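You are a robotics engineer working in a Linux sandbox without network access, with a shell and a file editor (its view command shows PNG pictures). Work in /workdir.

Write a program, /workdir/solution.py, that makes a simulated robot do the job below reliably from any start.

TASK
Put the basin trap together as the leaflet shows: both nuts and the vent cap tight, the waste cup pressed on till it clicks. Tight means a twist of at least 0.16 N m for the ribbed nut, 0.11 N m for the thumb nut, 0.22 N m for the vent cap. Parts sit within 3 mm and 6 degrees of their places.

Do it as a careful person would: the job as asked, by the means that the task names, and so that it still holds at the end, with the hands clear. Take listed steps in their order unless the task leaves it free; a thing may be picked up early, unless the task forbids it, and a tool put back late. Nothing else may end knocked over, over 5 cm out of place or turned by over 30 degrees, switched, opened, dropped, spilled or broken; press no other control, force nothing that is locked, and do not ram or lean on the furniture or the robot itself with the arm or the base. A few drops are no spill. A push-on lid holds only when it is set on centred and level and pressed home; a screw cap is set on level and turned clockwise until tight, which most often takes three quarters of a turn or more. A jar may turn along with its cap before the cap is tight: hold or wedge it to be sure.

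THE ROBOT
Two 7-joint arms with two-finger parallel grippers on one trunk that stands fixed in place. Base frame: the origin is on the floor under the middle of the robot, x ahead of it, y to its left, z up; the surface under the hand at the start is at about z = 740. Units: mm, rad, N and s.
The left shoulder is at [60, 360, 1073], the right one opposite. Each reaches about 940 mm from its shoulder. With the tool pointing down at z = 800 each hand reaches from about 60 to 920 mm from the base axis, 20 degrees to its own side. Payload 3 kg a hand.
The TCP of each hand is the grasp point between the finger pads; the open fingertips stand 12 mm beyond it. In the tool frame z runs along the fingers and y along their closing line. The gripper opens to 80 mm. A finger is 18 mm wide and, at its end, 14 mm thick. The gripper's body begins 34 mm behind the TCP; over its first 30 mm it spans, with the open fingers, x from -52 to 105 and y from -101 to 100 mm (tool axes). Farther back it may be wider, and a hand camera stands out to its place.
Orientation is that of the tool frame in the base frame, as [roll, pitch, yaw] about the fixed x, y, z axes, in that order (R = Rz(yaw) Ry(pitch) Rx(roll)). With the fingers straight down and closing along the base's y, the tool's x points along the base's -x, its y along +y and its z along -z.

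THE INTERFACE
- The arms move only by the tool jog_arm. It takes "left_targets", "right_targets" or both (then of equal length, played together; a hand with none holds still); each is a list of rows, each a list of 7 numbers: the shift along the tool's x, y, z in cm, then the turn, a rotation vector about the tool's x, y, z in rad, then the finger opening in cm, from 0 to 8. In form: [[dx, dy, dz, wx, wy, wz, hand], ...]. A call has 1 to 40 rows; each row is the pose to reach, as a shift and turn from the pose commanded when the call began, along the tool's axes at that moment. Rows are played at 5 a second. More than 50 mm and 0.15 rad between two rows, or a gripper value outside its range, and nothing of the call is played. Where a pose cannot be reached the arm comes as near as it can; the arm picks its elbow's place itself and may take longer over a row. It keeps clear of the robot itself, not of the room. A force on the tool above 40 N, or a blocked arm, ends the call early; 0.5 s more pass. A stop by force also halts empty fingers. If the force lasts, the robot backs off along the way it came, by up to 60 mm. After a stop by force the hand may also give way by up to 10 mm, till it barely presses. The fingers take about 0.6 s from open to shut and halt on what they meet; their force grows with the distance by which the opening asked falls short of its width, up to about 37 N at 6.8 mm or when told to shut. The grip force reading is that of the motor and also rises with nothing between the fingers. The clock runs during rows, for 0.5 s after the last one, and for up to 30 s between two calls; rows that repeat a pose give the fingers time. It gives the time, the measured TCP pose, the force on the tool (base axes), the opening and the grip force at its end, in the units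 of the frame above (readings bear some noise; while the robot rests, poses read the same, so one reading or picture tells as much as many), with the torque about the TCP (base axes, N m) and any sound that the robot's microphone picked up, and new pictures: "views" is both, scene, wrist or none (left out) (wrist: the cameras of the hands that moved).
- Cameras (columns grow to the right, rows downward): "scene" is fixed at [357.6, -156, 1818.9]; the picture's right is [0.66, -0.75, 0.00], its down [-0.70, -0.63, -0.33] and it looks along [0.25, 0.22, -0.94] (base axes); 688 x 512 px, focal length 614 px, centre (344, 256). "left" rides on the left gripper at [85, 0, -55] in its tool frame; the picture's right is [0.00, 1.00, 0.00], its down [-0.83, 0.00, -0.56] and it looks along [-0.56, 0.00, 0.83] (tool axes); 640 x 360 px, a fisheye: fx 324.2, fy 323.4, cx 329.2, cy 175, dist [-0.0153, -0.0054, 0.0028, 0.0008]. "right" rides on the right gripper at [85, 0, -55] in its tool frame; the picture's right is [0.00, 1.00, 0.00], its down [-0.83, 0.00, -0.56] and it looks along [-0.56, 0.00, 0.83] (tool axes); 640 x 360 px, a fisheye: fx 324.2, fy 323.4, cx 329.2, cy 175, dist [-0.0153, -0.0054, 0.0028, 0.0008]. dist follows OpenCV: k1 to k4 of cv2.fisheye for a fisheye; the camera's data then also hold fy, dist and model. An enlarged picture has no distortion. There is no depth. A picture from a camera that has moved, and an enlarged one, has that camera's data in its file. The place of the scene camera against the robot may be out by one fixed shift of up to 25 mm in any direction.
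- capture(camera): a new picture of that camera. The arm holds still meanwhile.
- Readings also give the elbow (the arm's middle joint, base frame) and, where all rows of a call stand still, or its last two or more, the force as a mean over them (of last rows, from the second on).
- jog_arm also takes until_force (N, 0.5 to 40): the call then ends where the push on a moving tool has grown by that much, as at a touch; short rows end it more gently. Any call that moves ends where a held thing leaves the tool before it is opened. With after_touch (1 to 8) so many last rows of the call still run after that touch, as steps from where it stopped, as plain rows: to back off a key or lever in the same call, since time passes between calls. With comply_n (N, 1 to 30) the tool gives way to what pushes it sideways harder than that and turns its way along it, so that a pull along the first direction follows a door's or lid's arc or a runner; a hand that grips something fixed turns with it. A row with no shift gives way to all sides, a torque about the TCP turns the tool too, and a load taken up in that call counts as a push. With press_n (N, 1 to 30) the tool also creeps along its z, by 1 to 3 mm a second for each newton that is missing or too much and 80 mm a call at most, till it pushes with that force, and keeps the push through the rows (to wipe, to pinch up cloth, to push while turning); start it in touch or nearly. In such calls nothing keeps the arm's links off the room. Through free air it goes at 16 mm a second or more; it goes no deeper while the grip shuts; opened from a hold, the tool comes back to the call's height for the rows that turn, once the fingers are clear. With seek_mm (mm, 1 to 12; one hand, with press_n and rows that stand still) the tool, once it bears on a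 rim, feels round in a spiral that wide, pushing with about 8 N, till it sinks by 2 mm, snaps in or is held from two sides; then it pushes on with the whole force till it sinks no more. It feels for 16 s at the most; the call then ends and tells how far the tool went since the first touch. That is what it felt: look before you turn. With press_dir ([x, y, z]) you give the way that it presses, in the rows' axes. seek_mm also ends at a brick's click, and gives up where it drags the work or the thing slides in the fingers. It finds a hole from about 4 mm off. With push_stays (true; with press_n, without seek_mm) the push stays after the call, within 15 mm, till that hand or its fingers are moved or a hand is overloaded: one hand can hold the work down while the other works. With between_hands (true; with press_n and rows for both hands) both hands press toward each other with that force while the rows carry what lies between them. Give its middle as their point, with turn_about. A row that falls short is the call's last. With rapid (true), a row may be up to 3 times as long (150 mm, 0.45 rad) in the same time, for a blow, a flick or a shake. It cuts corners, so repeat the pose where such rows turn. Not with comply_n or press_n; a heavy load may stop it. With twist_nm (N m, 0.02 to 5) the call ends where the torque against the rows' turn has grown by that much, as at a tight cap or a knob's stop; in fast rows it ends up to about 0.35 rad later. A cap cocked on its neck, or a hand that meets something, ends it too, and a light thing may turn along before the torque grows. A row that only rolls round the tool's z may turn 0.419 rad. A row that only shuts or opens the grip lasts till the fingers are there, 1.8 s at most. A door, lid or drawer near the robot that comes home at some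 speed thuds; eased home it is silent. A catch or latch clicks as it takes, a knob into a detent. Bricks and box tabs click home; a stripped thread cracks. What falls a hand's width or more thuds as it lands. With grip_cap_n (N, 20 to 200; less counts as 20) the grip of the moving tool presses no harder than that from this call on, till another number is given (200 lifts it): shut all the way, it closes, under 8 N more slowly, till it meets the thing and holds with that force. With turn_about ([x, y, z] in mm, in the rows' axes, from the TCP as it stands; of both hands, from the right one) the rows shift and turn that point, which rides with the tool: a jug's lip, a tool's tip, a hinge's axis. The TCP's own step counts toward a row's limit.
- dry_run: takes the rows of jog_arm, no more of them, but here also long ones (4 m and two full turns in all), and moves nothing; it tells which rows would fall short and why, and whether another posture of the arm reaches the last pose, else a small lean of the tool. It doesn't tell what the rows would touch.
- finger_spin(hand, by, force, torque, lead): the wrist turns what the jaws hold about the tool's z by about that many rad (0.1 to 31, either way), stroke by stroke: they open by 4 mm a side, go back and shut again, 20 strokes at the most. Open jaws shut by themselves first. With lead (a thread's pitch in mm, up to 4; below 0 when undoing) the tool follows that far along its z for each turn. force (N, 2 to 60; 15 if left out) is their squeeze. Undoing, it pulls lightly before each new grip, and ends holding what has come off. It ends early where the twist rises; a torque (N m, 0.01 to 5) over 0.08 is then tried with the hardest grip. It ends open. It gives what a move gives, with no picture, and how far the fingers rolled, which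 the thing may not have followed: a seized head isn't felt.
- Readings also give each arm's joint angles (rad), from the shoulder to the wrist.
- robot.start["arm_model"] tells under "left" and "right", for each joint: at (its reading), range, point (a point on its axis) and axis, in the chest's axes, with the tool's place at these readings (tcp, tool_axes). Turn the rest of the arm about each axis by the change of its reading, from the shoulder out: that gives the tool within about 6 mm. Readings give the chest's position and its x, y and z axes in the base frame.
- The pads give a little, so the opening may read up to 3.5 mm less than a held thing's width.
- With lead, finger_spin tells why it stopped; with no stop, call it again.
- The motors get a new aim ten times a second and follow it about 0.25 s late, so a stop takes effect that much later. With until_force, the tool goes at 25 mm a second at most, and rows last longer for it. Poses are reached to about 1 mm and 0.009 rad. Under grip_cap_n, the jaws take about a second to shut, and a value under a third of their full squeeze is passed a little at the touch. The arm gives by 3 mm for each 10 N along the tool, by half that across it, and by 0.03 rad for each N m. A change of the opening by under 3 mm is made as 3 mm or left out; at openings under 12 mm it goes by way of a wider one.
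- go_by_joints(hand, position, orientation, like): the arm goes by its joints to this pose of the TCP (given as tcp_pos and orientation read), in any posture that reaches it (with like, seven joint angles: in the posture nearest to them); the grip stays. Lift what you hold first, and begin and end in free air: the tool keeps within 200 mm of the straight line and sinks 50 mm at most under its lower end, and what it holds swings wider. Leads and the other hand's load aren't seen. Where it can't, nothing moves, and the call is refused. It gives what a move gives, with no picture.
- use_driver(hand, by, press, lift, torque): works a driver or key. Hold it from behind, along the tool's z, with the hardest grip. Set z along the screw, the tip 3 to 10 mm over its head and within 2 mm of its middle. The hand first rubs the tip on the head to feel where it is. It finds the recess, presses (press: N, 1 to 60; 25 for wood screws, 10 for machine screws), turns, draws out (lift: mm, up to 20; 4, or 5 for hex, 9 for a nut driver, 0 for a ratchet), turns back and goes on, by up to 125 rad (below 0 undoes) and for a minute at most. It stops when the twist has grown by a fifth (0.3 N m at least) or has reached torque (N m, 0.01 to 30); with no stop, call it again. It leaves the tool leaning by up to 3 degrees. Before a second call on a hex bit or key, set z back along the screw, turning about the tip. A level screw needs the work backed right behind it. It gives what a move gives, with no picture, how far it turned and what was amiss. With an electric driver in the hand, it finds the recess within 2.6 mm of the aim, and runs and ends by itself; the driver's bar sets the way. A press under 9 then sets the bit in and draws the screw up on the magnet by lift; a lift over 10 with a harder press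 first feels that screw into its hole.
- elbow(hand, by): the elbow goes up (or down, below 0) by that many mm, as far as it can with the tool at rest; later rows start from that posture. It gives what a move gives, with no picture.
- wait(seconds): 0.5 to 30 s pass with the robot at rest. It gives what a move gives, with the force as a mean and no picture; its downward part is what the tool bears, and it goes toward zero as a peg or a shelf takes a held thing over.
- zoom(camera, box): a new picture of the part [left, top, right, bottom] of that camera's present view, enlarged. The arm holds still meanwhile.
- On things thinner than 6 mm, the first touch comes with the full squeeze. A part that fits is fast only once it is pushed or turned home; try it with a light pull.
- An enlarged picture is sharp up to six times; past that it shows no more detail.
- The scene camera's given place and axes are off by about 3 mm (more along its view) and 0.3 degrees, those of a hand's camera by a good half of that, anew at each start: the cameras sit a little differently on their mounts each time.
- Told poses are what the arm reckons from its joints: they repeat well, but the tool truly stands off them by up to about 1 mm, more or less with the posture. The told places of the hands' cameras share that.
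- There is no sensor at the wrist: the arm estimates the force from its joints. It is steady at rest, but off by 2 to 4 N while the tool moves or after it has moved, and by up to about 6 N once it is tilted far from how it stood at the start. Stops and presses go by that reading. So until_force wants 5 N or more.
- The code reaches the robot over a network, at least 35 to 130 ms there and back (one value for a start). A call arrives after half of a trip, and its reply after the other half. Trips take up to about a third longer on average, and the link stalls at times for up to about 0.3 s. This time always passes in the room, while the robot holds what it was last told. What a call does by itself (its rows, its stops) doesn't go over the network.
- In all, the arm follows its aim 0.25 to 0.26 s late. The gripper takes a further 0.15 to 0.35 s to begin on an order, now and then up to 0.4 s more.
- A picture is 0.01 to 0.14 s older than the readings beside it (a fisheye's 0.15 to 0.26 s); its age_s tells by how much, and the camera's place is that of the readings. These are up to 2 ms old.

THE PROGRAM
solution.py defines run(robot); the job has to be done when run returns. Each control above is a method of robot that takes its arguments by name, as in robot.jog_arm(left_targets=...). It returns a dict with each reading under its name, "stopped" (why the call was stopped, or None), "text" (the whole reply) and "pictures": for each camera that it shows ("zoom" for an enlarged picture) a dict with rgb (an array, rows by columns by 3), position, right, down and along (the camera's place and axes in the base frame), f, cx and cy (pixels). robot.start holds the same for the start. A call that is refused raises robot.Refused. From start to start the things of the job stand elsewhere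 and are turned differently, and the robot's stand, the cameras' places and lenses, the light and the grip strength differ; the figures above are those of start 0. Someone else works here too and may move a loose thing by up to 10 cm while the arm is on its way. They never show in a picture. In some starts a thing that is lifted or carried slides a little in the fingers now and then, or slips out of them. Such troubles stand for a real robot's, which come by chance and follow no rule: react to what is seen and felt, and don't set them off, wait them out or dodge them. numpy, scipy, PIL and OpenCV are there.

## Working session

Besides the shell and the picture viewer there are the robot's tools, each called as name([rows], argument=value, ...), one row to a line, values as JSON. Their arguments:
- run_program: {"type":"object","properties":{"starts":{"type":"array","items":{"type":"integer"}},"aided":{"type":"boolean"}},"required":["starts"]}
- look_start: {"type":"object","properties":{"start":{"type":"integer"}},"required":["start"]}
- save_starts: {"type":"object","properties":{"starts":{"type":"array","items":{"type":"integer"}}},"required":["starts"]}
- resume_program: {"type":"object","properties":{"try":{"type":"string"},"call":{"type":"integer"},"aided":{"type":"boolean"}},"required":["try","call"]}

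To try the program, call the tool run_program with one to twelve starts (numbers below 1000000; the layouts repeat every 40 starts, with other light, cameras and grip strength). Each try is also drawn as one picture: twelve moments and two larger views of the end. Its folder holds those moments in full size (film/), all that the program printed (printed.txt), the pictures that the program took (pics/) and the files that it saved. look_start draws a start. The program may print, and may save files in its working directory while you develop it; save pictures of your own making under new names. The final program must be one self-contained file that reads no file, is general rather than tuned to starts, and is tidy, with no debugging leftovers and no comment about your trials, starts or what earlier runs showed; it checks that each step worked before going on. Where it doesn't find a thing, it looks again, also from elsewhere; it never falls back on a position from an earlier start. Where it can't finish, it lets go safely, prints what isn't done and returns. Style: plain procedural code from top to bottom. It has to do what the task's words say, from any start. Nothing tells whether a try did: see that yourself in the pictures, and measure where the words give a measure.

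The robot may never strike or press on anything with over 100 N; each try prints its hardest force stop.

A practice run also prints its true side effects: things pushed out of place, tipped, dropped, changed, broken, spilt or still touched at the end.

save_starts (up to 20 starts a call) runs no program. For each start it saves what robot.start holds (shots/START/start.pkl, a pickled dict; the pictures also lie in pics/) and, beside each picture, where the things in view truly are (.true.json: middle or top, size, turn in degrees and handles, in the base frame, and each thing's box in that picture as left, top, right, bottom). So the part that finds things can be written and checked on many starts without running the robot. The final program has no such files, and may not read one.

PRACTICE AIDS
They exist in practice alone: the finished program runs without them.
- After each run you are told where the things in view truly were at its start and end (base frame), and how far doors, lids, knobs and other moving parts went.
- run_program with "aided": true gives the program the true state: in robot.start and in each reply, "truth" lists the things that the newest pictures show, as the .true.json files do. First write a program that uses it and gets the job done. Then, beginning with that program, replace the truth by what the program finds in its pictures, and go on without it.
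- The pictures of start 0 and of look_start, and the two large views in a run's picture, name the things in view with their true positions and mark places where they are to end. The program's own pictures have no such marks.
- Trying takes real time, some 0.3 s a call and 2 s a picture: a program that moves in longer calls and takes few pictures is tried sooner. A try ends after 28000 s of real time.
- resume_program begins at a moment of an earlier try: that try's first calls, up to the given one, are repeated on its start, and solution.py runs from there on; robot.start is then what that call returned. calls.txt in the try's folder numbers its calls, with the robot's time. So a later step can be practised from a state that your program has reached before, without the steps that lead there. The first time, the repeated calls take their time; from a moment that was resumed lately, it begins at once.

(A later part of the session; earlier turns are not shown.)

```bash
cd /workdir; cat src/80_mount.py
```

```text
# ---------------------------------------------------------------- putting together

def home_of(name):
    return PARTS[STEPS[name].neck][0] + UP * STEPS[name].home


def at_turn_of(name):
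    """How the parts will stand when this one's turn has come."""
    return {**PARTS, **{other: (home_of(other), UP) for other in steps_before(name)}}


def sits(name):
    """Tells whether a part is on its neck at least as far as the hand brings it."""
    (foot, axis), step = PARTS[name], STEPS[name]
    off, tilt = foot - PARTS[step.neck][0], tilt_of(axis)
    centred = np.hypot(*off[:2]) < (8 if name == 'gasket' else 4.5)
    return centred and tilt < 0.3 and off[2] + RADIUS[name] * np.sin(tilt) < step.set_on + 3


def set_on(robot, hand, name):
    """Lowers the part that a hand holds onto its neck, as far as it goes without force, and lets go of it."""
    arm, step, hook = ARMS[hand], STEPS[name], HOOK.get(name, 0)
    rim, guide = PARTS[step.neck][0], PARTS[step.guide][0]
    aim = np.r_[guide[:2], rim[2] + step.clear]
    axes = max(over_neck(hand, name, PARTS, -np.sign(arm['holds']['foot'][1])), key=lambda pose: pose.ease).axes
    far = unit(axes @ arm['holds']['foot'] * [1, 1, 0]) * (hook > 0)
    wanted = unit(UP + far * hook)
    axes = swing(axes @ arm['holds']['axis'], wanted) @ axes
    travel(robot, hand, aim + UP * 40 - axes @ arm['holds']['foot'], axes)
    for nudge in ((0, 0, 0), (0, 0, 0), (1.2, 0, 0), (-1.2, 0, 0), (0, 1.2, 0), (0, -1.2, 0)):
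        check_load(robot, hand)
        if angle_between(load_pose(hand)[1], wanted) > 0.04:
            axes = swing(load_pose(hand)[1], wanted) @ arm['axes']
            if tilt_of(-axes[:, 2]) > 0.35:
                raise Trouble(f'the {TITLE[name]} has tipped in the fingers')
            move(robot, hand, aim + UP * 40 - axes @ arm['holds']['foot'], axes, rest=3)
        fit = measure(robot, hand, step.guide, guide, depth=0.3, above=HEIGHT[step.guide] - 25)
        if fit.share > 0.65:
            aim[:2] = fit.foot[:2]
        at = aim + axes @ (nudge - arm['holds']['foot'])
        move(robot, hand, at + UP * (3 + 20 * hook) + 2 * far, axes, step=10, rest=2)
        if hook:
            move(robot, hand, at + UP * 0.3 + 2 * far, axes, step=2, rest=1)
            move(robot, hand, at + UP * 0.3 - 0.5 * far, axes, rest=1)
        move(robot, hand, at + UP * (step.set_on - step.clear - 2) - 0.5 * far, axes, step=4, until_force=6)
        if load_pose(hand)[0][2] < rim[2] + step.set_on + 1.8:
            break
        move(robot, hand, at + UP * 40, axes, step=10, rest=3)
    else:
        raise Trouble(f'the {TITLE[name]} does not go on')
    if hook:
        back, tip = swing(wanted, unit(UP + far * hook / 4)), arm['at'] + axes[:, 2] * FINGERTIP + 3 * far
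        move(robot, hand, tip + back @ (arm['at'] - tip) - UP * 0.5, back @ axes, rest=1)
    if name in ('nut', 'cap'):
        spin(robot, hand, name, 3, lead=THREADS[name][1])
    let_go(robot, hand, 35)
    PARTS[name] = np.r_[aim[:2], rim[2] + step.set_on], UP


def press_down(robot, hand, name, yaw, opening, face, force):
    """Presses with both fingertips on a part's face, which lies so far over its foot."""
    step = STEPS[name]
    at = np.r_[PARTS[step.guide][0][:2], home_of(name)[2] + face + FINGERTIP]
    over, axes = at + UP * (step.clear - step.home + HEIGHT[name] - face + 8), tool_axes(easy_yaw(hand, at) + yaw)
    travel(robot, hand, over, axes)
    move(robot, hand, over, axes, opening, rest=4)
    move(robot, hand, at - UP * (1 + 0.6 * force), axes, step=3, until_force=force)
    move(robot, hand, over, axes, step=10)


def centre_gasket(robot, hand, yaw):
    """Closes the jaws round the cup's flange, which pushes a gasket that lies off its middle back over it."""
    at = np.r_[PARTS['cup'][0][:2], home_of('gasket')[2] + FINGERTIP - 1]
    axes = tool_axes(easy_yaw(hand, at) + yaw)
    travel(robot, hand, at + UP * 45, axes, 80)
    if not move(robot, hand, at, axes, step=5, rest=2, until_force=6):
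        move(robot, hand, at, axes, 2 * RADIUS['gasket'] + 1, rest=5)
        move(robot, hand, at, axes, 70, rest=4)
    move(robot, hand, at + UP * 45, axes, step=10)


def nearest_view(name):
    """The pose over a part's place for the hand that is nearer to it, of those that get there."""
    home = home_of(name)
    poses = viewpoints(name, home).values()
    if not poses:
        raise Trouble(f'no hand gets over the place of the {TITLE[name]}')
    return min(poses, key=lambda pose: np.linalg.norm(ARMS[pose.hand]['at'] - home))


def in_place(robot, name):
    """Tells whether a part sits where it belongs, and if so notes it as mounted."""
    home, (hand, at, axes, _) = home_of(name), nearest_view(name)
    travel(robot, hand, at, axes, 80)
    picture = close_up(robot, hand, hull_points(name, home, UP, HEIGHT[name] - 35), 8)
    fits = [fit_part(picture, name, home, UP, 5, 5, tilt, HEIGHT[name] - 35, stack_under(name, home)) for tilt in (0, 0.15)]
    fit = max(fits, key=lambda fit: fit.support)
    top = home + UP * HEIGHT[name]
    sight = unit(fit.foot + fit.axis * HEIGHT[name] - picture['position'])
    seen = picture['position'] + sight * (top[2] - picture['position'][2]) / sight[2]
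    good = (fit.share > 0.62 and colour_share(picture, ARMS[hand]['table tint'], name, fit) > 0.3
            and np.linalg.norm(seen - top) < 2.6 and abs(fit.foot[2] - home[2]) < 4 and tilt_of(fit.axis) < 0.07)
    if good:
        PARTS[name] = seen - UP * HEIGHT[name], UP
        MOUNTED.append(name)
    return good


def spin(robot, hand, name, by, **lead):
    """Turns a part clockwise by so many rad, or till the twist is well over what counts as tight. Tells whether it is."""
    reply = note(robot.finger_spin(hand=hand, by=by, force=25, torque=THREADS[name][0], **lead))
    ARMS[hand].update(holds=None, opening=ARMS[hand]['width'])
    return 'twist' in (reply['stopped'] or '')


def screw_tight(robot, hand, name):
    """Screws down a part that sits on its thread. The pipe keeps the palm from following the ribbed nut down."""
    arm, foot = ARMS[hand], PARTS[name][0]
    axes = tool_axes(easy_yaw(hand, foot))
    at = grip_place(name, foot, UP, axes) - UP * 8 * (name == 'nut')
    over = np.r_[at[:2], PARTS[STEPS[name].neck][0][2] + max(STEPS[name].clear + 8, STEPS[name].set_on + HEIGHT[name]) + 22]
    travel(robot, hand, over, axes, open_for(name))
    if not move(robot, hand, at + UP * 9, axes, step=4, until_force=6):
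        move(robot, hand, at, axes, step=1.5, rest=2, until_force=5)
    move(robot, hand, opening=0, rest=4, grip_cap_n=200)
    lead = {} if name == 'nut' else {'lead': THREADS[name][1]}
    tight = abs(arm['width'] - GRIP[name][1]) < 3 and any(spin(robot, hand, name, 20, **lead) for _ in range(9))
    move(robot, hand, opening=max(arm['width'], open_for(name)), rest=3)
    move(robot, hand, over, step=10)
    if not tight:
        raise forget(name)


def side_holds(hand, other):
    """Ways for a hand to come at the waste cup from the side while the other one works over it: path, axes and joints.

    They are sought from postures picked at random, so another call may find more."""
    cup = PARTS['cup'][0] + UP * 17.5
    frames = np.repeat([tool_axes(yaw, lean) for lean in (1.5, 1.3) for yaw in np.radians(np.arange(-120, 25, 6))], 40, 0)
    low, high = ARMS[hand]['model']['range'].T
    joints = CHANCE.uniform(low + 0.3, high - 0.3, (len(frames), 7))
    over = cup[None] + UP * 55, tool_axes(easy_yaw(other, cup))[None]
    working = arm_points(other, elbow_up(other, *over)[0], np.zeros((0, 3)))[0, ::20] + UP * 30
    field, merit, path = heights(PARTS, neck_and_parts('cup')), 0.7 + frames[:, 2, 2], []
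    for back, up in ((2, 0), (70, 0), (70, 90), (70, 180), (70, 250)):
        ats = cup - back * frames[..., 2] + UP * up
        joints, leeway = solve_joints(hand, ats, frames, joints)
        kept = room(arm_points(hand, joints, tool_points(60)), field, TABLE)
        merit = np.minimum(merit, np.minimum(leeway, 0.1 + kept / 20 - (kept < 3)))
        if not path:
            links = chain(hand, joints)[0]
            links = links[:, 3:4] + np.linspace(0, 1, 5)[:, None] * (links[:, 4:5] - links[:, 3:4])
            merit = np.minimum(merit, np.linalg.norm(links[:, :, None] - working, axis=3).min((1, 2)) / 150 - 0.8)
            merit = np.minimum(merit, links[:, 0, 1] * np.sign(ARMS[hand]['shoulder'][1]) / 300 - 0.4)
        good = merit > 0.1
        frames, joints, merit, path = frames[good], joints[good], merit[good], [each[good] for each in path + [ats]]
        if not good.any():
            return []
    near = np.linalg.norm(joints - ARMS[hand]['joints'], axis=1)
    return [([ats[k] for ats in path], frames[k], joints[k]) for k in np.argsort(0.03 * near - merit)[:6]]


def share_out_hands():
    """The hand that is to turn the thumb nut, the one that is to hold the waste cup, and some ways for it to do so."""
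    for hand, holder in (('right', 'left'), ('left', 'right')):
        ways = []
        for _ in range(10 if easiest(over_neck(hand, 'thumb', PARTS)) else 0):
            ways += side_holds(holder, hand)
            if len(ways) > 3:
                break
        if ways:
            return hand, holder, ways
    raise Trouble('the waste cup can not be held')


def hold_cup(robot, hand, ways):
    """Takes the waste cup from the side, so that it can't turn."""
    arm = ARMS[hand]
    for path, axes, joints in ways:
        if go_by_joints(robot, hand, path[-1], axes, joints):
            break
    else:
        raise Trouble(f'the {hand} hand finds no way to the waste cup')
    arm['steadies'] = path, axes
    stopped = move(robot, hand, path[1], axes, 62, step=20, rest=2)
    stopped = stopped or move(robot, hand, path[0], axes, step=5, rest=2, until_force=8)
    if np.linalg.norm(arm['at'] - path[0]) > 3:
        raise Trouble(f'the {hand} hand does not get at the waste cup ({stopped or "out of reach"})')
    move(robot, hand, path[0], axes, 0, rest=5, grip_cap_n=200)
    if abs(arm['width'] - 40) > 3:
        raise Trouble(f'the {hand} hand has no hold on the waste cup')


def leave_cup(robot, hand):
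    arm = ARMS[hand]
    path, axes = arm.pop('steadies')
    move(robot, hand, opening=62, rest=5)
    move(robot, hand, np.r_[path[1][:2], max(arm['at'][2], path[1][2])], axes, step=10)
    move(robot, hand, path[-1], axes, step=20)
    at, axes = resting_pose(hand)
    joints = elbow_up(hand, at[None], axes[None])[0][0]
    if not any(go_by_joints(robot, hand, at + shift, axes, joints) for shift in ([0, 0, 60], [100, 0, 60], [200, 0, 100])):
        raise Trouble(f'the {hand} hand finds no way back')


def screw_thumb_nut(robot):
    """The cup and its pipe turn freely, so one hand holds the cup while the other turns the nut."""
    hand, holder, ways = share_out_hands()
    for each in ARMS:
        park(robot, each)
    try:
        hold_cup(robot, holder, ways)
        screw_tight(robot, hand, 'thumb')
    finally:
        park(robot, hand)
        if 'steadies' in ARMS[holder]:
            leave_cup(robot, holder)


def finish(robot, name):
    """Screws or presses home a part that sits on its neck, if it needs that. Tells whether it is then in its place."""
    hand = nearest_view(name).hand
    if name == 'thumb':
        screw_thumb_nut(robot)
    elif name in THREADS:
        screw_tight(robot, hand, name)
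    elif name == 'cup':
        for force in (30, 36, 40):
            if not CLICKS:
                press_down(robot, hand, name, 0, 43.5, 39.2, force)
    return (name != 'cup' or CLICKS) and in_place(robot, name)


def mount(robot, name):
    """Does one step of the leaflet, or what is left of it."""
    if name in LAST_SEEN:
        search(robot, name)
    if sits(name):
        for yaw in (0, 1.57) if name == 'gasket' else ():
            centre_gasket(robot, nearest_view(name).hand, yaw)
        for yaw in (0, 1.57) if name in RINGS else ():
            press_down(robot, nearest_view(name).hand, name, yaw, 2 * BORE[name] + 2, HEIGHT[name], 6)
        if finish(robot, name):
            return
        LAST_SEEN[name] = PARTS[name][0]
    hand = fetch(robot, name)
    CLICKS.clear()
    set_on(robot, hand, name)
    if not finish(robot, name):
        raise forget(name)


def make_handy(robot, name):
    """Moves a part that could not be taken from straight above when its turn comes."""
    for _ in range(3):
        if name in LAST_SEEN:
            search(robot, name)
        if (straight_grip(name, *PARTS[name], at_turn_of(name)) or bring(robot, name, at_turn_of(name))
                or not make_room(robot, name)):
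            return


def persist(robot, tries, job, *args):
    """Does a job with empty hands, trying again after a trouble. Tells whether it got done."""
    for _ in range(tries):
        try:
            clear_away(robot)
            job(robot, *args)
            return True
        except (Trouble, robot.Refused) as trouble:
            print(f'Trouble: {trouble}.')
    return False


def run(robot):
    read_start(robot)
    if (persist(robot, 3, survey) and all(persist(robot, 3, calibrate, hand) for hand in ARMS)
            and persist(robot, 3, measure_necks)):
        for name in STEPS:
            if name not in LAST_SEEN:
                persist(robot, 3, make_handy, name)
        for name in STEPS:
            if not persist(robot, 8, mount, name):
                break
    for hand in ARMS:
        persist(robot, 2, park, hand)
    left = [TITLE[name] for name in STEPS if name not in MOUNTED]
    print('Not mounted: ' + ', '.join(left) if left else 'The trap is put together.')
```

```bash
cd /workdir; cat dev/x_ring.py; cat dev/t_rings.py; cat dev/log.py; cat dev/dig.py
```

```text
VARIANTS = {  # grip tip, descent beyond set_on, share of the hook kept, pull toward the fingers, sink in the back turn
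    'A': (1.6, 2, 0.25, 0.5, 0.5),
    'B': (1.6, 0.3, 0.25, 0.5, 0.3),
    'C': (1.6, 5, 0.6, 0.5, 0.5),
    'D': (1.6, 5, 1.0, 0.5, 0.5),
    'E': (0.5, 2, 0.25, 0.5, 0.5),
    'F': (1.6, 0.3, 0.6, 0.0, 0.3),
}
VAR = ['A']


def peek(robot, hand, name, tag):
    robot.capture(camera=hand)
    t = _T.get(name)
    _log('PEEK', VAR[0], tag, (t[1]['centre'], t[1]['tilt']) if t and t[0] == _c[0] else None)


def set_on(robot, hand, name):
    _, deeper, keep, pull, sink = VARIANTS[VAR[0]] if name in RINGS else VARIANTS['A']
    arm, step, hook = ARMS[hand], STEPS[name], HOOK.get(name, 0)
    rim, guide = PARTS[step.neck][0], PARTS[step.guide][0]
    aim = np.r_[guide[:2], rim[2] + step.clear]
    axes = max(over_neck(hand, name, PARTS, -np.sign(arm['holds']['foot'][1])), key=lambda pose: pose.ease).axes
    far = unit(axes @ arm['holds']['foot'] * [1, 1, 0]) * (hook > 0)
    wanted = unit(UP + far * hook)
    axes = swing(axes @ arm['holds']['axis'], wanted) @ axes
    travel(robot, hand, aim + UP * 40 - axes @ arm['holds']['foot'], axes)
    for nudge in ((0, 0, 0), (0, 0, 0), (1.2, 0, 0), (-1.2, 0, 0), (0, 1.2, 0), (0, -1.2, 0)):
        check_load(robot, hand)
        if angle_between(load_pose(hand)[1], wanted) > 0.04:
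            axes = swing(load_pose(hand)[1], wanted) @ arm['axes']
            if tilt_of(-axes[:, 2]) > 0.35:
                raise Trouble(f'the {TITLE[name]} has tipped in the fingers')
            move(robot, hand, aim + UP * 40 - axes @ arm['holds']['foot'], axes, rest=3)
        fit = measure(robot, hand, step.guide, guide, depth=0.3, above=HEIGHT[step.guide] - 25)
        if fit.share > 0.65:
            aim[:2] = fit.foot[:2]
        at = aim + axes @ (nudge - arm['holds']['foot'])
        move(robot, hand, at + UP * (3 + 20 * hook) + 2 * far, axes, step=10, rest=2)
        if hook:
            move(robot, hand, at + UP * 0.3 + 2 * far, axes, step=2, rest=1)
            move(robot, hand, at + UP * 0.3 - pull * far, axes, rest=1)
        move(robot, hand, at + UP * (step.set_on - step.clear - deeper) - pull * far, axes, step=4, until_force=6)
        if load_pose(hand)[0][2] < rim[2] + step.set_on + 1.8:
            break
        move(robot, hand, at + UP * 40, axes, step=10, rest=3)
    else:
        raise Trouble(f'the {TITLE[name]} does not go on')
    if hook:
        back, tip = swing(wanted, unit(UP + far * hook * keep)), arm['at'] + axes[:, 2] * FINGERTIP + 3 * far
        move(robot, hand, tip + back @ (arm['at'] - tip) - UP * sink, back @ axes, rest=1)
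        peek(robot, hand, name, 'held')
    let_go(robot, hand, 35)
    PARTS[name] = np.r_[aim[:2], rim[2] + step.set_on], UP


def let_go(robot, hand, rise):
    arm = ARMS[hand]
    holds, arm['holds'] = arm['holds'], None
    at, axes, name = arm['at'], arm['axes'], holds and holds['name']
    move(robot, hand, at, axes, RELEASE.get(name, arm['width'] + 13), rest=6)
    if name in RINGS and at[2] > 880:
        peek(robot, hand, name, 'open')
    move(robot, hand, at + UP * rise, axes, step=8)


def unmount(robot, name):
    if name in MOUNTED:
        MOUNTED.remove(name)
    if name in LAST_SEEN:
        search(robot, name)
    if on_neck(name, PARTS[name][0]):
        grip = straight_grip(name, *PARTS[name], PARTS)
        if not grip:
            raise Trouble('no grip')
        take(robot, name, grip)
        move(robot, grip.hand, ARMS[grip.hand]['at'] + UP * 35, step=10)
        clear_away(robot)


def run(robot):
    read_start(robot)
    k = int(abs(robot.start['left_tcp_pos'][0]) * 10)
    if (persist(robot, 3, survey) and all(persist(robot, 3, calibrate, hand) for hand in ARMS)
            and persist(robot, 3, measure_necks)):
        for cycle in range(18):
            if not persist(robot, 4, mount, 'pipe'):
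                break
            VAR[0] = list(VARIANTS)[(k + cycle) % len(VARIANTS)]
            GRIP['washer'] = VARIANTS[VAR[0]][0], 5
            _log('VARIANT', VAR[0])
            if not persist(robot, 5, mount, 'washer'):
                break
            GRIP['washer'] = 1.6, 5
            if not (persist(robot, 3, unmount, 'pipe') and persist(robot, 3, unmount, 'washer')):
                break
        print('cycles', cycle)
import pickle,glob,sys,re,numpy as np
from scipy.spatial.transform import Rotation as Ro
np.set_printoptions(suppress=True,precision=1,linewidth=220)
TOP={'washer':919.5,'ring':885,'gasket':865+35.1+44.3}
rows=[]
for d in sorted(sum((glob.glob('runs/%s_*'%a) for a in sys.argv[2:]),[])):
    try: log=open(d+'/log.txt').read().split('\n')
    except Exception: continue
    calls={}; fh=open(d+'/calls.pkl','rb')
    while True:
        try: n,name,who,k,r=pickle.load(fh); calls[n]=(name,who,k,r)
        except Exception: break
    name=sys.argv[1]; cl=None
    for i,l in enumerate(log):
        m=re.match(r'\[(\d+) t\d+\]   FIT (\d+) (\w+) (\w+)',l)
        if not m: continue
        n,f,who,part=int(m[1]),int(m[2]),m[3],m[4]
        if who=='check_load' and part==name: cl=(n,pickle.load(open(d+'/fit_%03d_%s.pkl'%(f,part),'rb'))); guide=None
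        if who=='set_on' and cl and n==cl[0]+1: guide=pickle.load(open(d+'/fit_%03d_%s.pkl'%(f,part),'rb'))
        if who=='in_place' and part==name and cl:
            out=pickle.load(open(d+'/fit_%03d_%s.pkl'%(f,part),'rb'))['true']
            lg=[c for c in sorted(calls) if cl[0]<c<n and calls[c][1].startswith('let_go')]
            if not lg: cl=None; continue
            lg=lg[0]; h='left' if 'left_targets' in calls[lg][2] else 'right'
            P=lambda c:(np.array(calls[c][3][h+'_tcp_pos']),Ro.from_euler('xyz',calls[c][3][h+'_orientation']).as_matrix())
            c0=max(c for c in calls if c<cl[0]); at,R=P(c0); foot=(cl[1]['out'][0]-at)@R; ax=cl[1]['out'][1]@R
            far=R@foot*[1,1,0]; far/=np.linalg.norm(far); side=np.cross([0,0,1],far)
            dn=max(c for c in calls if c<lg and 'until_force' in calls[c][2])
            s=''
            for c in (dn,lg-1):
                at,R=P(c); F=at+R@foot; A=R@ax; o=F-guide['out'][0]
                s+=' | tip %.1f off far %.1f side %.1f depth near %.1f far %.1f Fz %.1f'%((at+R[:,2]*12.3)[2]-TOP[name],o@far,o@side,TOP[name]-(F[2]+17*A@far),TOP[name]-(F[2]-17*A@far),calls[c][3][h+'_ft_force'][2]-calls[dn-1][3][h+'_ft_force'][2])
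            nx=[x for x in log[i:i+60] if re.search(r'\]   -> \(array',x)]
            hi=''
            if out and out['tilt']>1 and nx:
                a=np.array(eval(re.findall(r'array\((\[.*?\])\)',nx[0])[1])); hi='low side at %.0f deg from far'%np.degrees(np.arctan2(a@side,a@far))
            print(d[5:].ljust(12),h[0],'grip %.1f'%(foot[2]-12.3),'T' if calls[dn][3]['stopped'] else '-',s,'=> %s'%((out['centre'][2],out['tilt']) if out else '?',),hi)
            cl=None


# ---- development only
import pickle as _pk, time as _tm, sys as _sys, traceback as _tb
np.set_printoptions(suppress=True,linewidth=250,precision=2)
_N={'inlet pipe':'pipe','blue washer':'washer','red ring':'ring','valve seat':'seat','valve float':'float','black gasket':'gasket','strainer':'strainer','drain cover':'cover','ribbed nut':'nut','vent cap':'cap','waste cup':'cup','thumb nut':'thumb'}
_calls=open('calls.pkl','wb'); _said=set(); _T={}; _c=[0,0,0.0]; _f=open('log.txt','w')
def _log(*a): print('[%d t%.0f]'%(_c[0],_c[2]),*a,file=_f); _f.flush()
def _who():
    fr=_sys._getframe(2); n=[]
    while fr and len(n)<2:
        x=fr.f_code.co_name
        if x not in('follow','move','pass_over','close_up','measure','call','<lambda>','fit_part','wrapped','<listcomp>','<genexpr>'): n.append(x)
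        fr=fr.f_back
    return '<'.join(n)
class _Spy:
    def __init__(s,r): s.r=r; s.start=r.start; s.Refused=r.Refused
    def __getattr__(s,name):
        fn=getattr(s.r,name)
        def call(**k):
            try: r=fn(**k)
            except s.r.Refused as e: _log(name,'REFUSED',e); raise
            _c[0]+=1; _c[2]=r.get('time_s',_c[2])
            for t in r.get('truth',[]) or []:
                if t['name'] in _N:
                    n=_N[t['name']]; old=_T.get(n); _T[n]=(_c[0],t)
                    if old and n in MOUNTED and n in THREADS and t['yaw']!=old[1]['yaw']: _log('YAW',n,old[1]['yaw'],'->',t['yaw'])
            if name in('zoom','capture'): return r
            _pk.dump((_c[0],name,_who(),k,{a:b for a,b in r.items() if a not in('pictures','truth','text')}),_calls); _calls.flush()
            h=k.get('hand') or ('left' if 'left_targets' in k else 'right')
            extra=[l[:160] for l in r['text'].split('\n') if not l.startswith(('left_','right_','chest','time_s','stops so far','left joints','right joints','truth'))]
            extra=['TOUCH' if 'changed by as much' in e else e for e in extra if not e.startswith('stops so far') and not('leant' in e and e in _said)]; _said.update(extra)
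            opts={a:b for a,b in k.items() if a in('until_force','by','lead','torque','press_n')}
            if extra or opts or name!='jog_arm' or 'travel' not in _who():
                _log(_who(),name if name!='jog_arm' else '',h[0],np.array(r[h+'_tcp_pos']),'w',r[h+'_width'],'F',np.array(r[h+'_ft_force']),opts or '',extra or '')
            return r
        return call
def overlay(pic,name,foot,axis,above=-12,stack=(),text=''):
    im=pic['rgb'].copy(); Fm=swing(UP,axis)
    if 'hidden' in pic: im[pic['hidden']>0]=im[pic['hidden']>0]//2+np.uint8([60,0,0])
    P,T,W=visible_edges(name,(pic['position']-foot)@Fm,above,stack)
    for (u,v),w in zip(project(pic,foot+P@Fm.T),W):
        if abs(u)<5000 and abs(v)<5000: cv2.circle(im,(int(round(u)),int(round(v))),2,(255,0,255) if w==1 else (0,255,255),-1)
    cv2.putText(im,text,(5,30),0,1,(255,255,0),2)
    return im
_fit=fit_part
def fit_part(picture,name,foot,axis=UP,sideways=6.0,depth=4.0,tilt=0.0,above=-12,stack=()):
    out=_fit(picture,name,foot,axis,sideways,depth,tilt,above,stack); f,a,q,sup=out; _c[1]+=1; who=_who().split('<')[0]
    k=dict(depth=depth,tilt=tilt,above=above,stack=stack)
    cv2.imwrite('fit_%03d_%s.jpg'%(_c[1],name),overlay(picture,name,f,a,above,stack,'%d %s %s %.2f'%(_c[1],name,who,q))[...,::-1],[1,80])
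    p={x:y for x,y in picture.items() if x!='edges'}; p['rgb']=cv2.imencode('.jpg',p['rgb'],[1,97,cv2.IMWRITE_JPEG_SAMPLING_FACTOR,cv2.IMWRITE_JPEG_SAMPLING_FACTOR_444])[1]; p['hidden']=cv2.imencode('.png',p['hidden'])[1]
    h=min(ARMS,key=lambda h:np.linalg.norm(ARMS[h]['at']-picture['position'])); R=ARMS[h]['axes']
    tr=_T.get(name); tr=tr[1] if tr and tr[0]==_c[0] else None
    _pk.dump(dict(pic=p,name=name,foot=foot,axis=axis,sideways=sideways,k=k,out=tuple(out),who=who,tint=ARMS[h].get('table tint'),true=tr),open('fit_%03d_%s.pkl'%(_c[1],name),'wb'))
    col=''
    if name in STEPS and 'table tint' in ARMS[h] and 'inlet' in PARTS: col='col %.2f'%colour_share(picture,ARMS[h]['table tint'],name,out)
    _log('  FIT',_c[1],who,name,f,'d(tool)',np.round((f-foot)@R,1),'tilt',np.round(np.degrees(a@R)[:2],1),'up %.0f'%np.degrees(tilt_of(a)),'share %.2f sup %.0f'%(q,sup),col,' true %s tilt %s'%(tr['centre'],tr['tilt']) if tr else '')
    return out
_as_view=as_view; _v=[0]
def as_view(picture,at,axes,width):
    _v[0]+=1; p=dict(picture,rgb=cv2.imencode('.png',picture['rgb'])[1]); _pk.dump((p,at,axes,width),open('view_%03d.pkl'%_v[0],'wb'))
    cv2.imwrite('view_%03d.jpg'%_v[0],picture['rgb'][...,::-1]); return _as_view(picture,at,axes,width)
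def _state(): return _pk.dumps(dict(ARMS=ARMS,FIXTURES=FIXTURES,PARTS=PARTS,LAST_SEEN=LAST_SEEN,MOUNTED=MOUNTED,BARE=np.packbits(BARE)))
def _wrap(name,after=None):
    fn=globals()[name]
    def wrapped(*a,**k):
        tag=' '.join(x for x in a if isinstance(x,str))
        if name not in('clear_away','find_parts','make_handy'): _log('==',name,tag)
        if name in('mount','screw_thumb_nut','bring'): open('state_%d.pkl'%_c[0],'wb').write(_state())
        try: r=fn(*a,**k)
        except Trouble as t: _log('!! TROUBLE in',name,t); raise
        if after: _log('  ->',after(r,*a))
        return r
    globals()[name]=wrapped
_wrap('mount'); _wrap('make_handy'); _wrap('bring',lambda r,*a:r); _wrap('search',lambda r,robot,n:PARTS[n]); _wrap('in_place',lambda r,*a:bool(r)); _wrap('clear_away'); _wrap('screw_thumb_nut')
_wrap('calibrate',lambda r,robot,h:ARMS[h]['lens_shift'])
_wrap('survey',lambda r,*a:{n:(p[0][:2].round().tolist(),round(float(p[1]),2)) for n,p in FIXTURES.items()})
_wrap('find_parts',lambda r,*a:' '.join('%s%s%.2f%s'%(n,v[0].round().astype(int).tolist(),v[2],'' if v[1][2]>.99 else ' axis %s'%v[1]) for n,v in r.items()))
_run=run
def run(robot):
    t=_tm.time()
    try: _run(_Spy(robot))
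    except Exception: _log(_tb.format_exc()); raise
    _log('END mounted',len(MOUNTED),'real %.0f s cpu %.0f s'%(_tm.time()-t,_tm.process_time()))
"""digest of a try's log: python3 dev/dig.py runs/NNN_startM ..."""
import sys,re,glob,os
for d in sys.argv[1:]:
    d=glob.glob('/workdir/runs/%s*'%d) if not os.path.isdir(d) else [d]
    for d in sorted(d):
        print('#####',d); cur=''; checks=0
        for l in open(d+'/log.txt'):
            l=l.rstrip(); show=False
            if '== mount' in l: checks=0
            if 'FIT' in l:
                sh=float(re.search(r'share ([\d.]+)',l)[1]); col=re.search(r'col ([\d.]+)',l)
                dt=[float(x) for x in re.search(r'd\(tool\) \[(.*?)\]',l)[1].split()]
                if 'check_load' in l: checks+=1
                show=sh<0.78 or (col and float(col[1])<0.55) or checks>1 and 'check_load' in l or 'examine' in l or ('calibrate' not in l and 'necks' not in l and max(map(abs,dt))>2.5)
            elif any(k in l for k in('TROUBLE','REFUSED','bring','search','END','Traceback','Error','leant','heard','False','push_leaf','out of reach','fell short')) : show='take<bring' not in l and 'put_down<' not in l or 'leant' in l or 'heard' in l
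            elif 'finger_spin' in l: show="'by': 3," not in l or 'stopped' in l
            elif 'stopped' in l: show=True
            elif 'press_down' in l and 'until' in l: show=True
            else:
                m=re.search(r' F \[(.*?)\]',l)
                show=bool(m) and max(abs(float(x)) for x in m[1].split())>8
            if show: print(l[:230].replace('the twist at the wrist rose to the torque asked for','TWIST'))
        print(open(d+'/printed.txt').read()[-700:] if os.path.exists(d+'/printed.txt') else '')
```

```bash
cd /workdir; cat src/70_take.py
```

```text
# ---------------------------------------------------------------- taking and putting down

LEANS = np.linspace(-1.5, 0.8, 24)


def wall_span(name):
    """From where to where, as radii, a pair of flat pads holds a ring's wall."""
    return np.sqrt(BORE[name] ** 2 - 64), RADIUS[name]


def grip_width(name, axis, closing):
    """How wide a part, or a ring's wall, is between pads that close along this line."""
    if name in RINGS or upright(axis):
        return GRIP[name][1]
    skew = abs(axis @ closing)
    square = np.sqrt(1.0001 - skew ** 2)
    return min(2 * RADIUS[name] * square + HEIGHT[name] * skew, (2 * RADIUS[name] + 24 * skew) / square)


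def open_for(name, axis=UP, closing=None):
    """How far the jaws stand open to go round a part or a ring's wall."""
    if name in RINGS:
        return np.ptp(wall_span(name)) + (9 if upright(axis) else 14)
    return min(grip_width(name, axis, closing) + (15 if upright(axis) else 22), 80)


def on_neck(name, foot):
    rim = PARTS[STEPS[name].neck][0]
    return np.linalg.norm((foot - rim)[:2]) < 25 and foot[2] > rim[2] - 45


def neck_and_parts(name):
    """The neck of a part and all parts that go on it."""
    return [STEPS[name].neck] + [other for other in STEPS if STEPS[other].neck == STEPS[name].neck]


def grip_place(name, foot, axis, axes, aside=0.0, lift=0.0):
    """Where the tool holds a part when it has these axes.

    A tilted ring is taken at the higher of two sides; where it has caught on a neck, the fingertips stay over that."""
    pointing, closing = axes[:, 2], axes[:, 1]
    lowest, caught = FINGERTIP * -pointing[2] + 9 * np.hypot(*pointing[:2]), on_neck(name, foot)
    if name in RINGS:
        side = closing if upright(axis) or closing[:2] @ axis[:2] < 0 else -closing
        foot = foot + unit(side - axis * (side @ axis)) * np.mean(wall_span(name))
    if upright(axis):
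        return foot + axis * GRIP[name][0] + UP * (lowest + lift) + (aside * axes[:, 0] - 4 * pointing) * [1, 1, 0]
    if name in RINGS:
        at = foot - pointing * (GRIP[name][0] + FINGERTIP)
        return at + UP * caught * max(PARTS[STEPS[name].neck][0][2] + STEPS[name].set_on + 2.5 + lowest - at[2], 0)
    at, z = foot + axis * WAIST[name] - 3 * pointing, hull_points(name, foot, axis)[:, 2]
    return np.r_[at[:2], max(at[2], z.min() + 1.5 + lift + lowest, z.max() - 30)]


def grips(hand, name, foot, axis, parts, leans, shift=(0, 0), skew=0.0):
    """The choices of gripping a part that lies among these other parts: so many mm aside and higher than is best,
    and so far askew of a part that has fallen over."""
    yaws = easy_yaw(hand, foot) + np.linspace(-2.5, 2.5, 51 if len(leans) == 1 else 31)
    if on_its_side(axis) and (name not in RINGS or on_neck(name, foot)):
        yaws = np.arctan2(axis[1], axis[0]) + np.array([0, np.pi]) + np.pi / 2 * (name in RINGS) + skew
    frames = np.array([tool_axes(yaw, lean) for lean in leans for yaw in yaws])
    if grip_width(name, axis, frames[0][:, 1]) > 70:
        return []
    if name in RINGS and not upright(axis):
        shares = np.linspace(0, max(1 - 0.35 * on_neck(name, foot) / tilt_of(axis), 0), 5)
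        frames = np.vstack([swing(UP, unit(axis * share + UP * (1 - share))) @ frames for share in shares])
    ats = np.array([grip_place(name, foot, axis, axes, *shift) for axes in frames])
    field, floor = heights(parts, [name]), min(ground(foot), hull_points(name, foot, axis)[:, 2].min() + 3)
    if on_neck(name, foot):
        field, floor = heights(parts, neck_and_parts(name)), TABLE
        field[field < PARTS[STEPS[name].neck][0][2] + 1] = TABLE
    merits = ease(hand, ats, frames, tool_points(open_for(name, axis, frames[0][:, 1]) + 4), field, floor)
    if name in RINGS:
        merits -= 15 * (1 + frames[..., 2] @ axis)
    else:
        merits -= 4 * np.abs(frames[:, 2, 0]) + min(np.abs(shift).sum() / 2, 3)
    behind = ((hull_points(name, foot, axis) - ats[:, None]) @ frames)[..., 2].min(1) < 2.5 - PALM
    return [Pose(hand, *choice) for choice in zip(ats[~behind], frames[~behind], merits[~behind])]


def any_grips(name, without=()):
    """All grips that the hands can get on a part where it lies, if some others were not there; the easiest come last."""
    (foot, axis), parts = PARTS[name], {other: pose for other, pose in PARTS.items() if other not in without}
    few = (-0.6, -0.4, -0.2, 0, 0.2, 0.4)
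    if on_neck(name, foot):
        ways = [([0], (0, 0))]
    elif name in RINGS:
        ways = [(few, (0, 0))]
    elif upright(axis):
        ways = [(LEANS, (0, 0)), *[(few, (aside, 4)) for aside in (-4, 0, 4)]]
    else:
        ways = [(LEANS, (0, 0)), *[([0], (0, 12))] * (RADIUS[name] > 15)]
        ways += [(few, (0, 0), skew) for skew in np.radians(range(-75, 91, 15)) if skew and on_its_side(axis)]
    choices = [grip for hand in ARMS for way in ways for grip in grips(hand, name, foot, axis, parts, *way)]
    return sorted((grip for grip in choices if grip.ease >= 0), key=lambda grip: grip.ease)


def over_neck(hand, name, parts, side=1):
    """The choices of holding a part where it is set on. A ring is held at this side of it, tipped at first and then level.

    An arm is stretched to its last few millimetres only where the other one would be, too."""
    rim, field = PARTS[STEPS[name].neck][0], heights(parts, neck_and_parts(name))
    at = rim + UP * (STEPS[name].set_on + GRIP[name][0] + FINGERTIP + 8 * (name in RINGS))
    spare = min(max(within_reach(each, at, tool_axes(0))[1] for each in ARMS) - 6, 7)
    if name not in RINGS:
        return poses_over(hand, at, tool_points(open_for(name)), field, rim[2], spare)
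    aside = side * np.mean(wall_span(name))
    poses = poses_over(hand, at, tool_points(40), field, rim[2], spare, aside)
    frames = np.array([pose.axes for pose in poses]) @ turn([-side * HOOK[name], 0, 0])
    tipped = ease(hand, at + aside * frames[..., 1], frames, tool_points(40), field, rim[2], spare)
    return [pose._replace(ease=min(pose.ease, other)) for pose, other in zip(poses, tipped)]


def straight_grip(name, foot, axis, parts):
    """The easiest grip from straight above by a hand that also gets to the part's neck, if the part can be set on so."""
    options = []
    for hand in ARMS:
        there = easiest(over_neck(hand, name, parts))
        if there and (upright(axis) or name in RINGS):
            options += [grip._replace(ease=min(grip.ease, there.ease) + 0.3 * max(grip.ease, there.ease))
                        for grip in grips(hand, name, foot, axis, parts, [0]) if grip.ease >= 0]
    return easiest(options)


def hold_of(name, foot, axis, at, axes):
    """How a part would sit in the tool. The pads turn a ring's wall square to them."""
    holds = {'name': name, 'foot': (foot - at) @ axes, 'axis': axis @ axes, 'width': grip_width(name, axis, axes[:, 1])}
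    if name in RINGS and not upright(axis):
        holds['foot'] = np.array([0, np.copysign(np.mean(wall_span(name)), holds['foot'][1]), FINGERTIP + GRIP[name][0]])
        holds['axis'] = unit(holds['axis'] * [1, 0, 1] - 0.05 * UP)
    return holds


def aim_at(robot, name, grip):
    """Looks at a part from over a grip, and gives the grip as it suits the part's true place."""
    foot, axis = PARTS[name]
    fit = measure(robot, grip.hand, name, foot, axis, sideways=9, depth=1.5, tilt=0 if level(axis) else 0.2, above=-99)
    if fit.share < 0.62:
        raise forget(name)
    yaw = turn(UP * (np.arctan2(*fit.axis[1::-1]) - np.arctan2(*axis[1::-1])) * on_its_side(axis))
    middle, eye = middle_of(name, foot, axis), hand_camera(grip.hand)['position']
    sight = middle_of(name, fit.foot, fit.axis) - eye
    seen = eye + sight * (middle[2] - eye[2]) / sight[2]
    PARTS[name] = seen + yaw @ (foot - middle), yaw @ axis
    return grip._replace(at=seen + yaw @ (grip.at - middle), axes=yaw @ grip.axes)


def take(robot, name, grip):
    """Grips a part and lifts it."""
    hand, arm, axis = grip.hand, ARMS[grip.hand], PARTS[name][1]
    over = max(hull_points(name, *PARTS[name])[:, 2].max() + FINGERTIP + 18 - grip.at[2], 25)
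    opening = open_for(name, axis, grip.axes[:, 1])
    travel(robot, hand, grip.at + UP * over, grip.axes, opening)
    _, at, axes, _ = aim_at(robot, name, grip)
    move(robot, hand, at + UP * (over - 12), axes, rest=1)
    if name in RINGS:
        stopped = move(robot, hand, at - UP * 5, axes, step=4, until_force=5)
        touched = arm['at'][2] + GRIP[name][0] - at[2] if stopped else 0
        at = at + UP * touched
        clear = touched < 3.5 and not move(robot, hand, at, axes, rest=2)
    else:
        move(robot, hand, at, axes, step=5, rest=2, until_force=8)
        clear = arm['at'][2] < at[2] + 2.5
    if clear:
        move(robot, hand, at, axes, 0, rest=4, grip_cap_n=20 if name in RINGS else 200)
    gripped = abs(arm['width'] - GRIP[name][1]) < 2.6 if name in RINGS or upright(axis) else arm['width'] > 4
    if not (clear and gripped):
        move(robot, hand, opening=opening, rest=3)
        move(robot, hand, at + UP * over, axes, step=8)
        raise forget(name)
    arm['holds'] = dict(hold_of(name, *PARTS.pop(name), arm['at'], arm['axes']), width=arm['width'])
    if move(robot, hand, at + UP * 25, axes, step=8, until_force=15 if on_neck(name, at) else None):
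        LAST_SEEN[name] = at
        let_go(robot, hand, over)
        raise Trouble(f'the {TITLE[name]} is stuck')


def check_load(robot, hand):
    """Measures how a part sits in the fingers."""
    arm, holds = ARMS[hand], ARMS[hand]['holds']
    for reach, tilt in ((3, 0.12), (10, 0.5)):
        fit = measure(robot, hand, holds['name'], *load_pose(hand), sideways=reach, depth=reach, tilt=tilt)
        if fit.share > 0.65:
            holds.update(foot=(fit.foot - arm['at']) @ arm['axes'], axis=fit.axis @ arm['axes'])
            return
    raise Trouble(f"the {TITLE[holds['name']]} is not to be made out in the fingers")


def let_go(robot, hand, rise):
    """Opens the jaws a little and draws the hand up by so many mm. A finger inside the gasket keeps off the cup's stud."""
    arm = ARMS[hand]
    holds, arm['holds'] = arm['holds'], None
    at, axes, name = arm['at'], arm['axes'], holds and holds['name']
    move(robot, hand, at, axes, RELEASE.get(name, arm['width'] + 13), rest=6)
    if name == 'gasket':
        at = at - axes[:, 1] * np.sign(holds['foot'][1])
        move(robot, hand, at, axes)
    move(robot, hand, at + UP * rise, axes, step=8)


def free_spots(name, near):
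    """Places on the bare table with room for a part and the fingers round it; the nearest and handiest come first."""
    table = cv2.morphologyEx(BARE.astype(np.uint8), cv2.MORPH_CLOSE, np.ones((25, 25), np.uint8)) > 0
    free = table & (heights(PARTS, [name]) <= TABLE)
    room_round = cv2.distanceTransform(np.pad(free, 1).astype(np.uint8), cv2.DIST_L2, 3)[1:-1:10, 1:-1:10] * CELL
    wide = room_round > RADIUS[name] + 40
    spots, rim = GRID[::10, ::10][wide], PARTS[STEPS[name].neck][0]
    cost = (np.linalg.norm(spots - near[:2], axis=1) + 2 * np.linalg.norm(spots - rim[:2] + [150, 0], axis=1)
            - 3 * np.minimum(room_round[wide], 110))
    return [np.r_[spot, TABLE] for spot in spots[np.argsort(cost)]]


def landing(holds, lean):
    """For a held part that is put down at this lean: the height of the tool over the table, and how badly it turns out."""
    name, axes = holds['name'], tool_axes(0, lean)
    part = (hull_points(name, holds['foot'], holds['axis']) @ axes[2]).min()
    height = max(-part, FINGERTIP * np.cos(lean) + 9 * abs(np.sin(lean)) + 1, 6 - (HAND @ axes[2]).min())
    tilt = round(np.degrees(tilt_of(axes @ holds['axis'])))
    rests = RESTS[name][np.clip([tilt, tilt - 8, tilt + 8], 0, 180)]
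    return height, 30 * rests.max() + 12 * abs(np.radians(tilt) - rests[0]) + 1.5 * (height + part) + abs(lean)


def stand(hand, holds, spot, lean):
    """The best pose at this lean in which a hand puts a part on a spot.

    A part that stays on its side is laid with its top toward the robot, where the hand can lean furthest over it."""
    frames = np.array([tool_axes(easy_yaw(hand, spot) + yaw, lean) for yaw in np.linspace(-2.4, 2.4, 17)])
    ats = spot + UP * landing(holds, lean)[0] - frames @ middle_of(holds['name'], holds['foot'], holds['axis']) * [1, 1, 0]
    merits = ease(hand, ats + UP, frames, tool_points(holds['width'] + 15, holds), heights(PARTS, [holds['name']]), TABLE)
    merits += (merits >= 0) * 8 * (1 - (frames @ holds['axis'])[:, 0])
    return easiest(Pose(hand, *choice) for choice in zip(ats, frames, merits))


def put_down(robot, down):
    """Puts the part that a hand holds on the table."""
    arm, name = ARMS[down.hand], ARMS[down.hand]['holds']['name']
    travel(robot, down.hand, down.at + UP * 20, down.axes)
    move(robot, down.hand, down.at - UP * 5, down.axes, step=4, until_force=6)
    foot, axis = load_pose(down.hand)
    let_go(robot, down.hand, max(hull_points(name, foot, axis)[:, 2].max() + 30 - arm['at'][2], 25))
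    PARTS[name] = np.r_[foot[:2], TABLE], UP
    if tilt_of(axis) > 0.3:
        LAST_SEEN[name] = middle_of(name, foot, axis)


def push_leaflet(robot, place):
    """Makes room at a place just before the leaflet: slides the nearer end of it back a little, but only once."""
    middle, yaw = FIXTURES['leaflet']
    x, y, _ = (place - middle) @ turn(UP * yaw)
    if 'leaflet' in PUSHED or x < -230 or abs(y) > 280:
        return False
    ways = [(placed('leaflet', [-118, np.copysign(end, y), 40]), tool_axes(yaw + skew, lean))
            for end in (190, 170) for skew in (-0.5, 0, 0.5) for lean in (0.2, 0.35, 0.5)]
    (ats, frames), push, poses = (np.array(column) for column in zip(*ways)), turn(UP * yaw) @ [78, 0, 0], []
    for hand in ARMS:
        before = ease(hand, ats, frames, tool_points(0), heights(PARTS), TABLE)
        after = ease(hand, ats + push, frames, tool_points(0), heights(PARTS, ['leaflet']), TABLE)
        poses += [Pose(hand, *choice) for choice in zip(ats, frames, np.minimum(before, after))]
    pose = easiest(poses)
    if not pose:
        return False
    travel(robot, pose.hand, pose.at, pose.axes, 0)
    PUSHED.append('leaflet')
    move(robot, pose.hand, pose.at + push, pose.axes, step=4, until_force=12)
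    move(robot, pose.hand, pose.at, pose.axes, step=10)
    views = look_at(robot, placed('leaflet', [(-96, -170, 0), (-96, 170, 0)])[:, :2].tolist())
    FIXTURES['leaflet'] = find_fixture(views, 'leaflet', np.linalg.norm(GRID - middle[:2], axis=-1) < 60)[:2]
    return True


def ways_to_bring(name):
    """Grips on a part, each with a lean at which to put it down, and what that costs; the cheapest come first."""
    best = {(grip.hand, *np.round(PARTS[name][1] @ grip.axes, 2)): grip for grip in any_grips(name)}
    ways = []
    for grip in best.values():
        holds = hold_of(name, *PARTS[name], grip.at, grip.axes)
        askew = abs(holds['axis'][1])
        leans = LEANS if askew < 0.1 else [-np.arcsin(grip.axes[2, 0])]
        for cost, lean in sorted((landing(holds, lean)[1], lean) for lean in leans)[:2]:
            ways.append((cost + 8 * askew - grip.ease / 2, grip, holds, lean))
    return sorted(ways, key=lambda way: way[0])


def cost_of_next_round(name, spot, axis):
    """How badly the next round turns out at best, for a part that is let go on this spot with this axis."""
    axis = leaning(RESTS[name][round(np.degrees(tilt_of(axis)))], np.arctan2(axis[1], axis[0]))
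    if name in RINGS or not on_its_side(axis):
        return 0
    foot = laid(name, spot, axis)
    choices = [grip for hand in ARMS for grip in grips(hand, name, foot, axis, PARTS, LEANS[::2]) if grip.ease >= 0]
    holds = [hold_of(name, foot, axis, grip.at, grip.axes) for grip in choices]
    return min((landing(hold, lean)[1] for hold in holds for lean in LEANS[::3]), default=80)


def bring(robot, name, later):
    """Puts a part more upright if it has fallen, and on a spot where it can be taken from straight above,
    also once the parts stand as in later. Tells whether a way to do so was found."""
    ways, plans = ways_to_bring(name), []
    handy = (spot for spot in free_spots(name, PARTS[name][0])[:60] if straight_grip(name, spot, UP, later))
    spots = [spot for _, spot in zip(range(8), handy)] if ways else []
    for cost, grip, holds, lean in ways[:60]:
        for k, spot in enumerate(spots):
            down = stand(grip.hand, holds, spot, lean)
            if down:
                more = cost_of_next_round(name, spot, down.axes @ holds['axis'])
                plans.append((cost + k - down.ease / 2 + more / 2, grip, spot, lean, down))
        if len(plans) > (0 if upright(PARTS[name][1]) else 60):
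            break
    if plans:
        cost, grip, spot, lean, down = min(plans, key=lambda plan: plan[0])
        take(robot, name, grip)
        put_down(robot, stand(grip.hand, ARMS[grip.hand]['holds'], spot, lean) or down)
    return bool(plans)


def make_room(robot, name):
    """Moves what keeps the hands from a part: a neighbour, or else the leaflet. Tells whether it did."""
    foot = PARTS[name][0]
    gaps = {other: np.linalg.norm(PARTS[other][0] - foot) for other in STEPS
            if other in PARTS and other not in (name, *MOUNTED)}
    near = sorted((other for other in gaps if gaps[other] < 140), key=gaps.get)
    for k, other in enumerate(near):
        if any_grips(name, near[:k + 1]) and bring(robot, other, PARTS):
            return True
    return push_leaflet(robot, foot)


def fetch(robot, name):
    """Takes a part so that it can be set on; one that has fallen or stands badly is first put right. Gives the hand."""
    for _ in range(7):
        if name in LAST_SEEN:
            search(robot, name)
        grip = straight_grip(name, *PARTS[name], PARTS)
        if grip:
            take(robot, name, grip)
            return grip.hand
        if not (bring(robot, name, PARTS) or make_room(robot, name)):
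            LAST_SEEN[name] = middle_of(name, *PARTS[name])
            break
    raise Trouble(f'no hand gets at the {TITLE[name]}')


def clear_away(robot):
    """Puts whatever a hand still holds on the table."""
    for hand, arm in ARMS.items():
        if arm['holds']:
            lean = min(LEANS, key=lambda lean: landing(arm['holds'], lean)[1])
            downs = (stand(hand, arm['holds'], spot, lean) for spot in free_spots(arm['holds']['name'], arm['at'])[:60])
            down = next(filter(None, downs), None)
            if not down:
                raise Trouble(f"there is no room to put the {TITLE[arm['holds']['name']]} down")
            put_down(robot, down)
```

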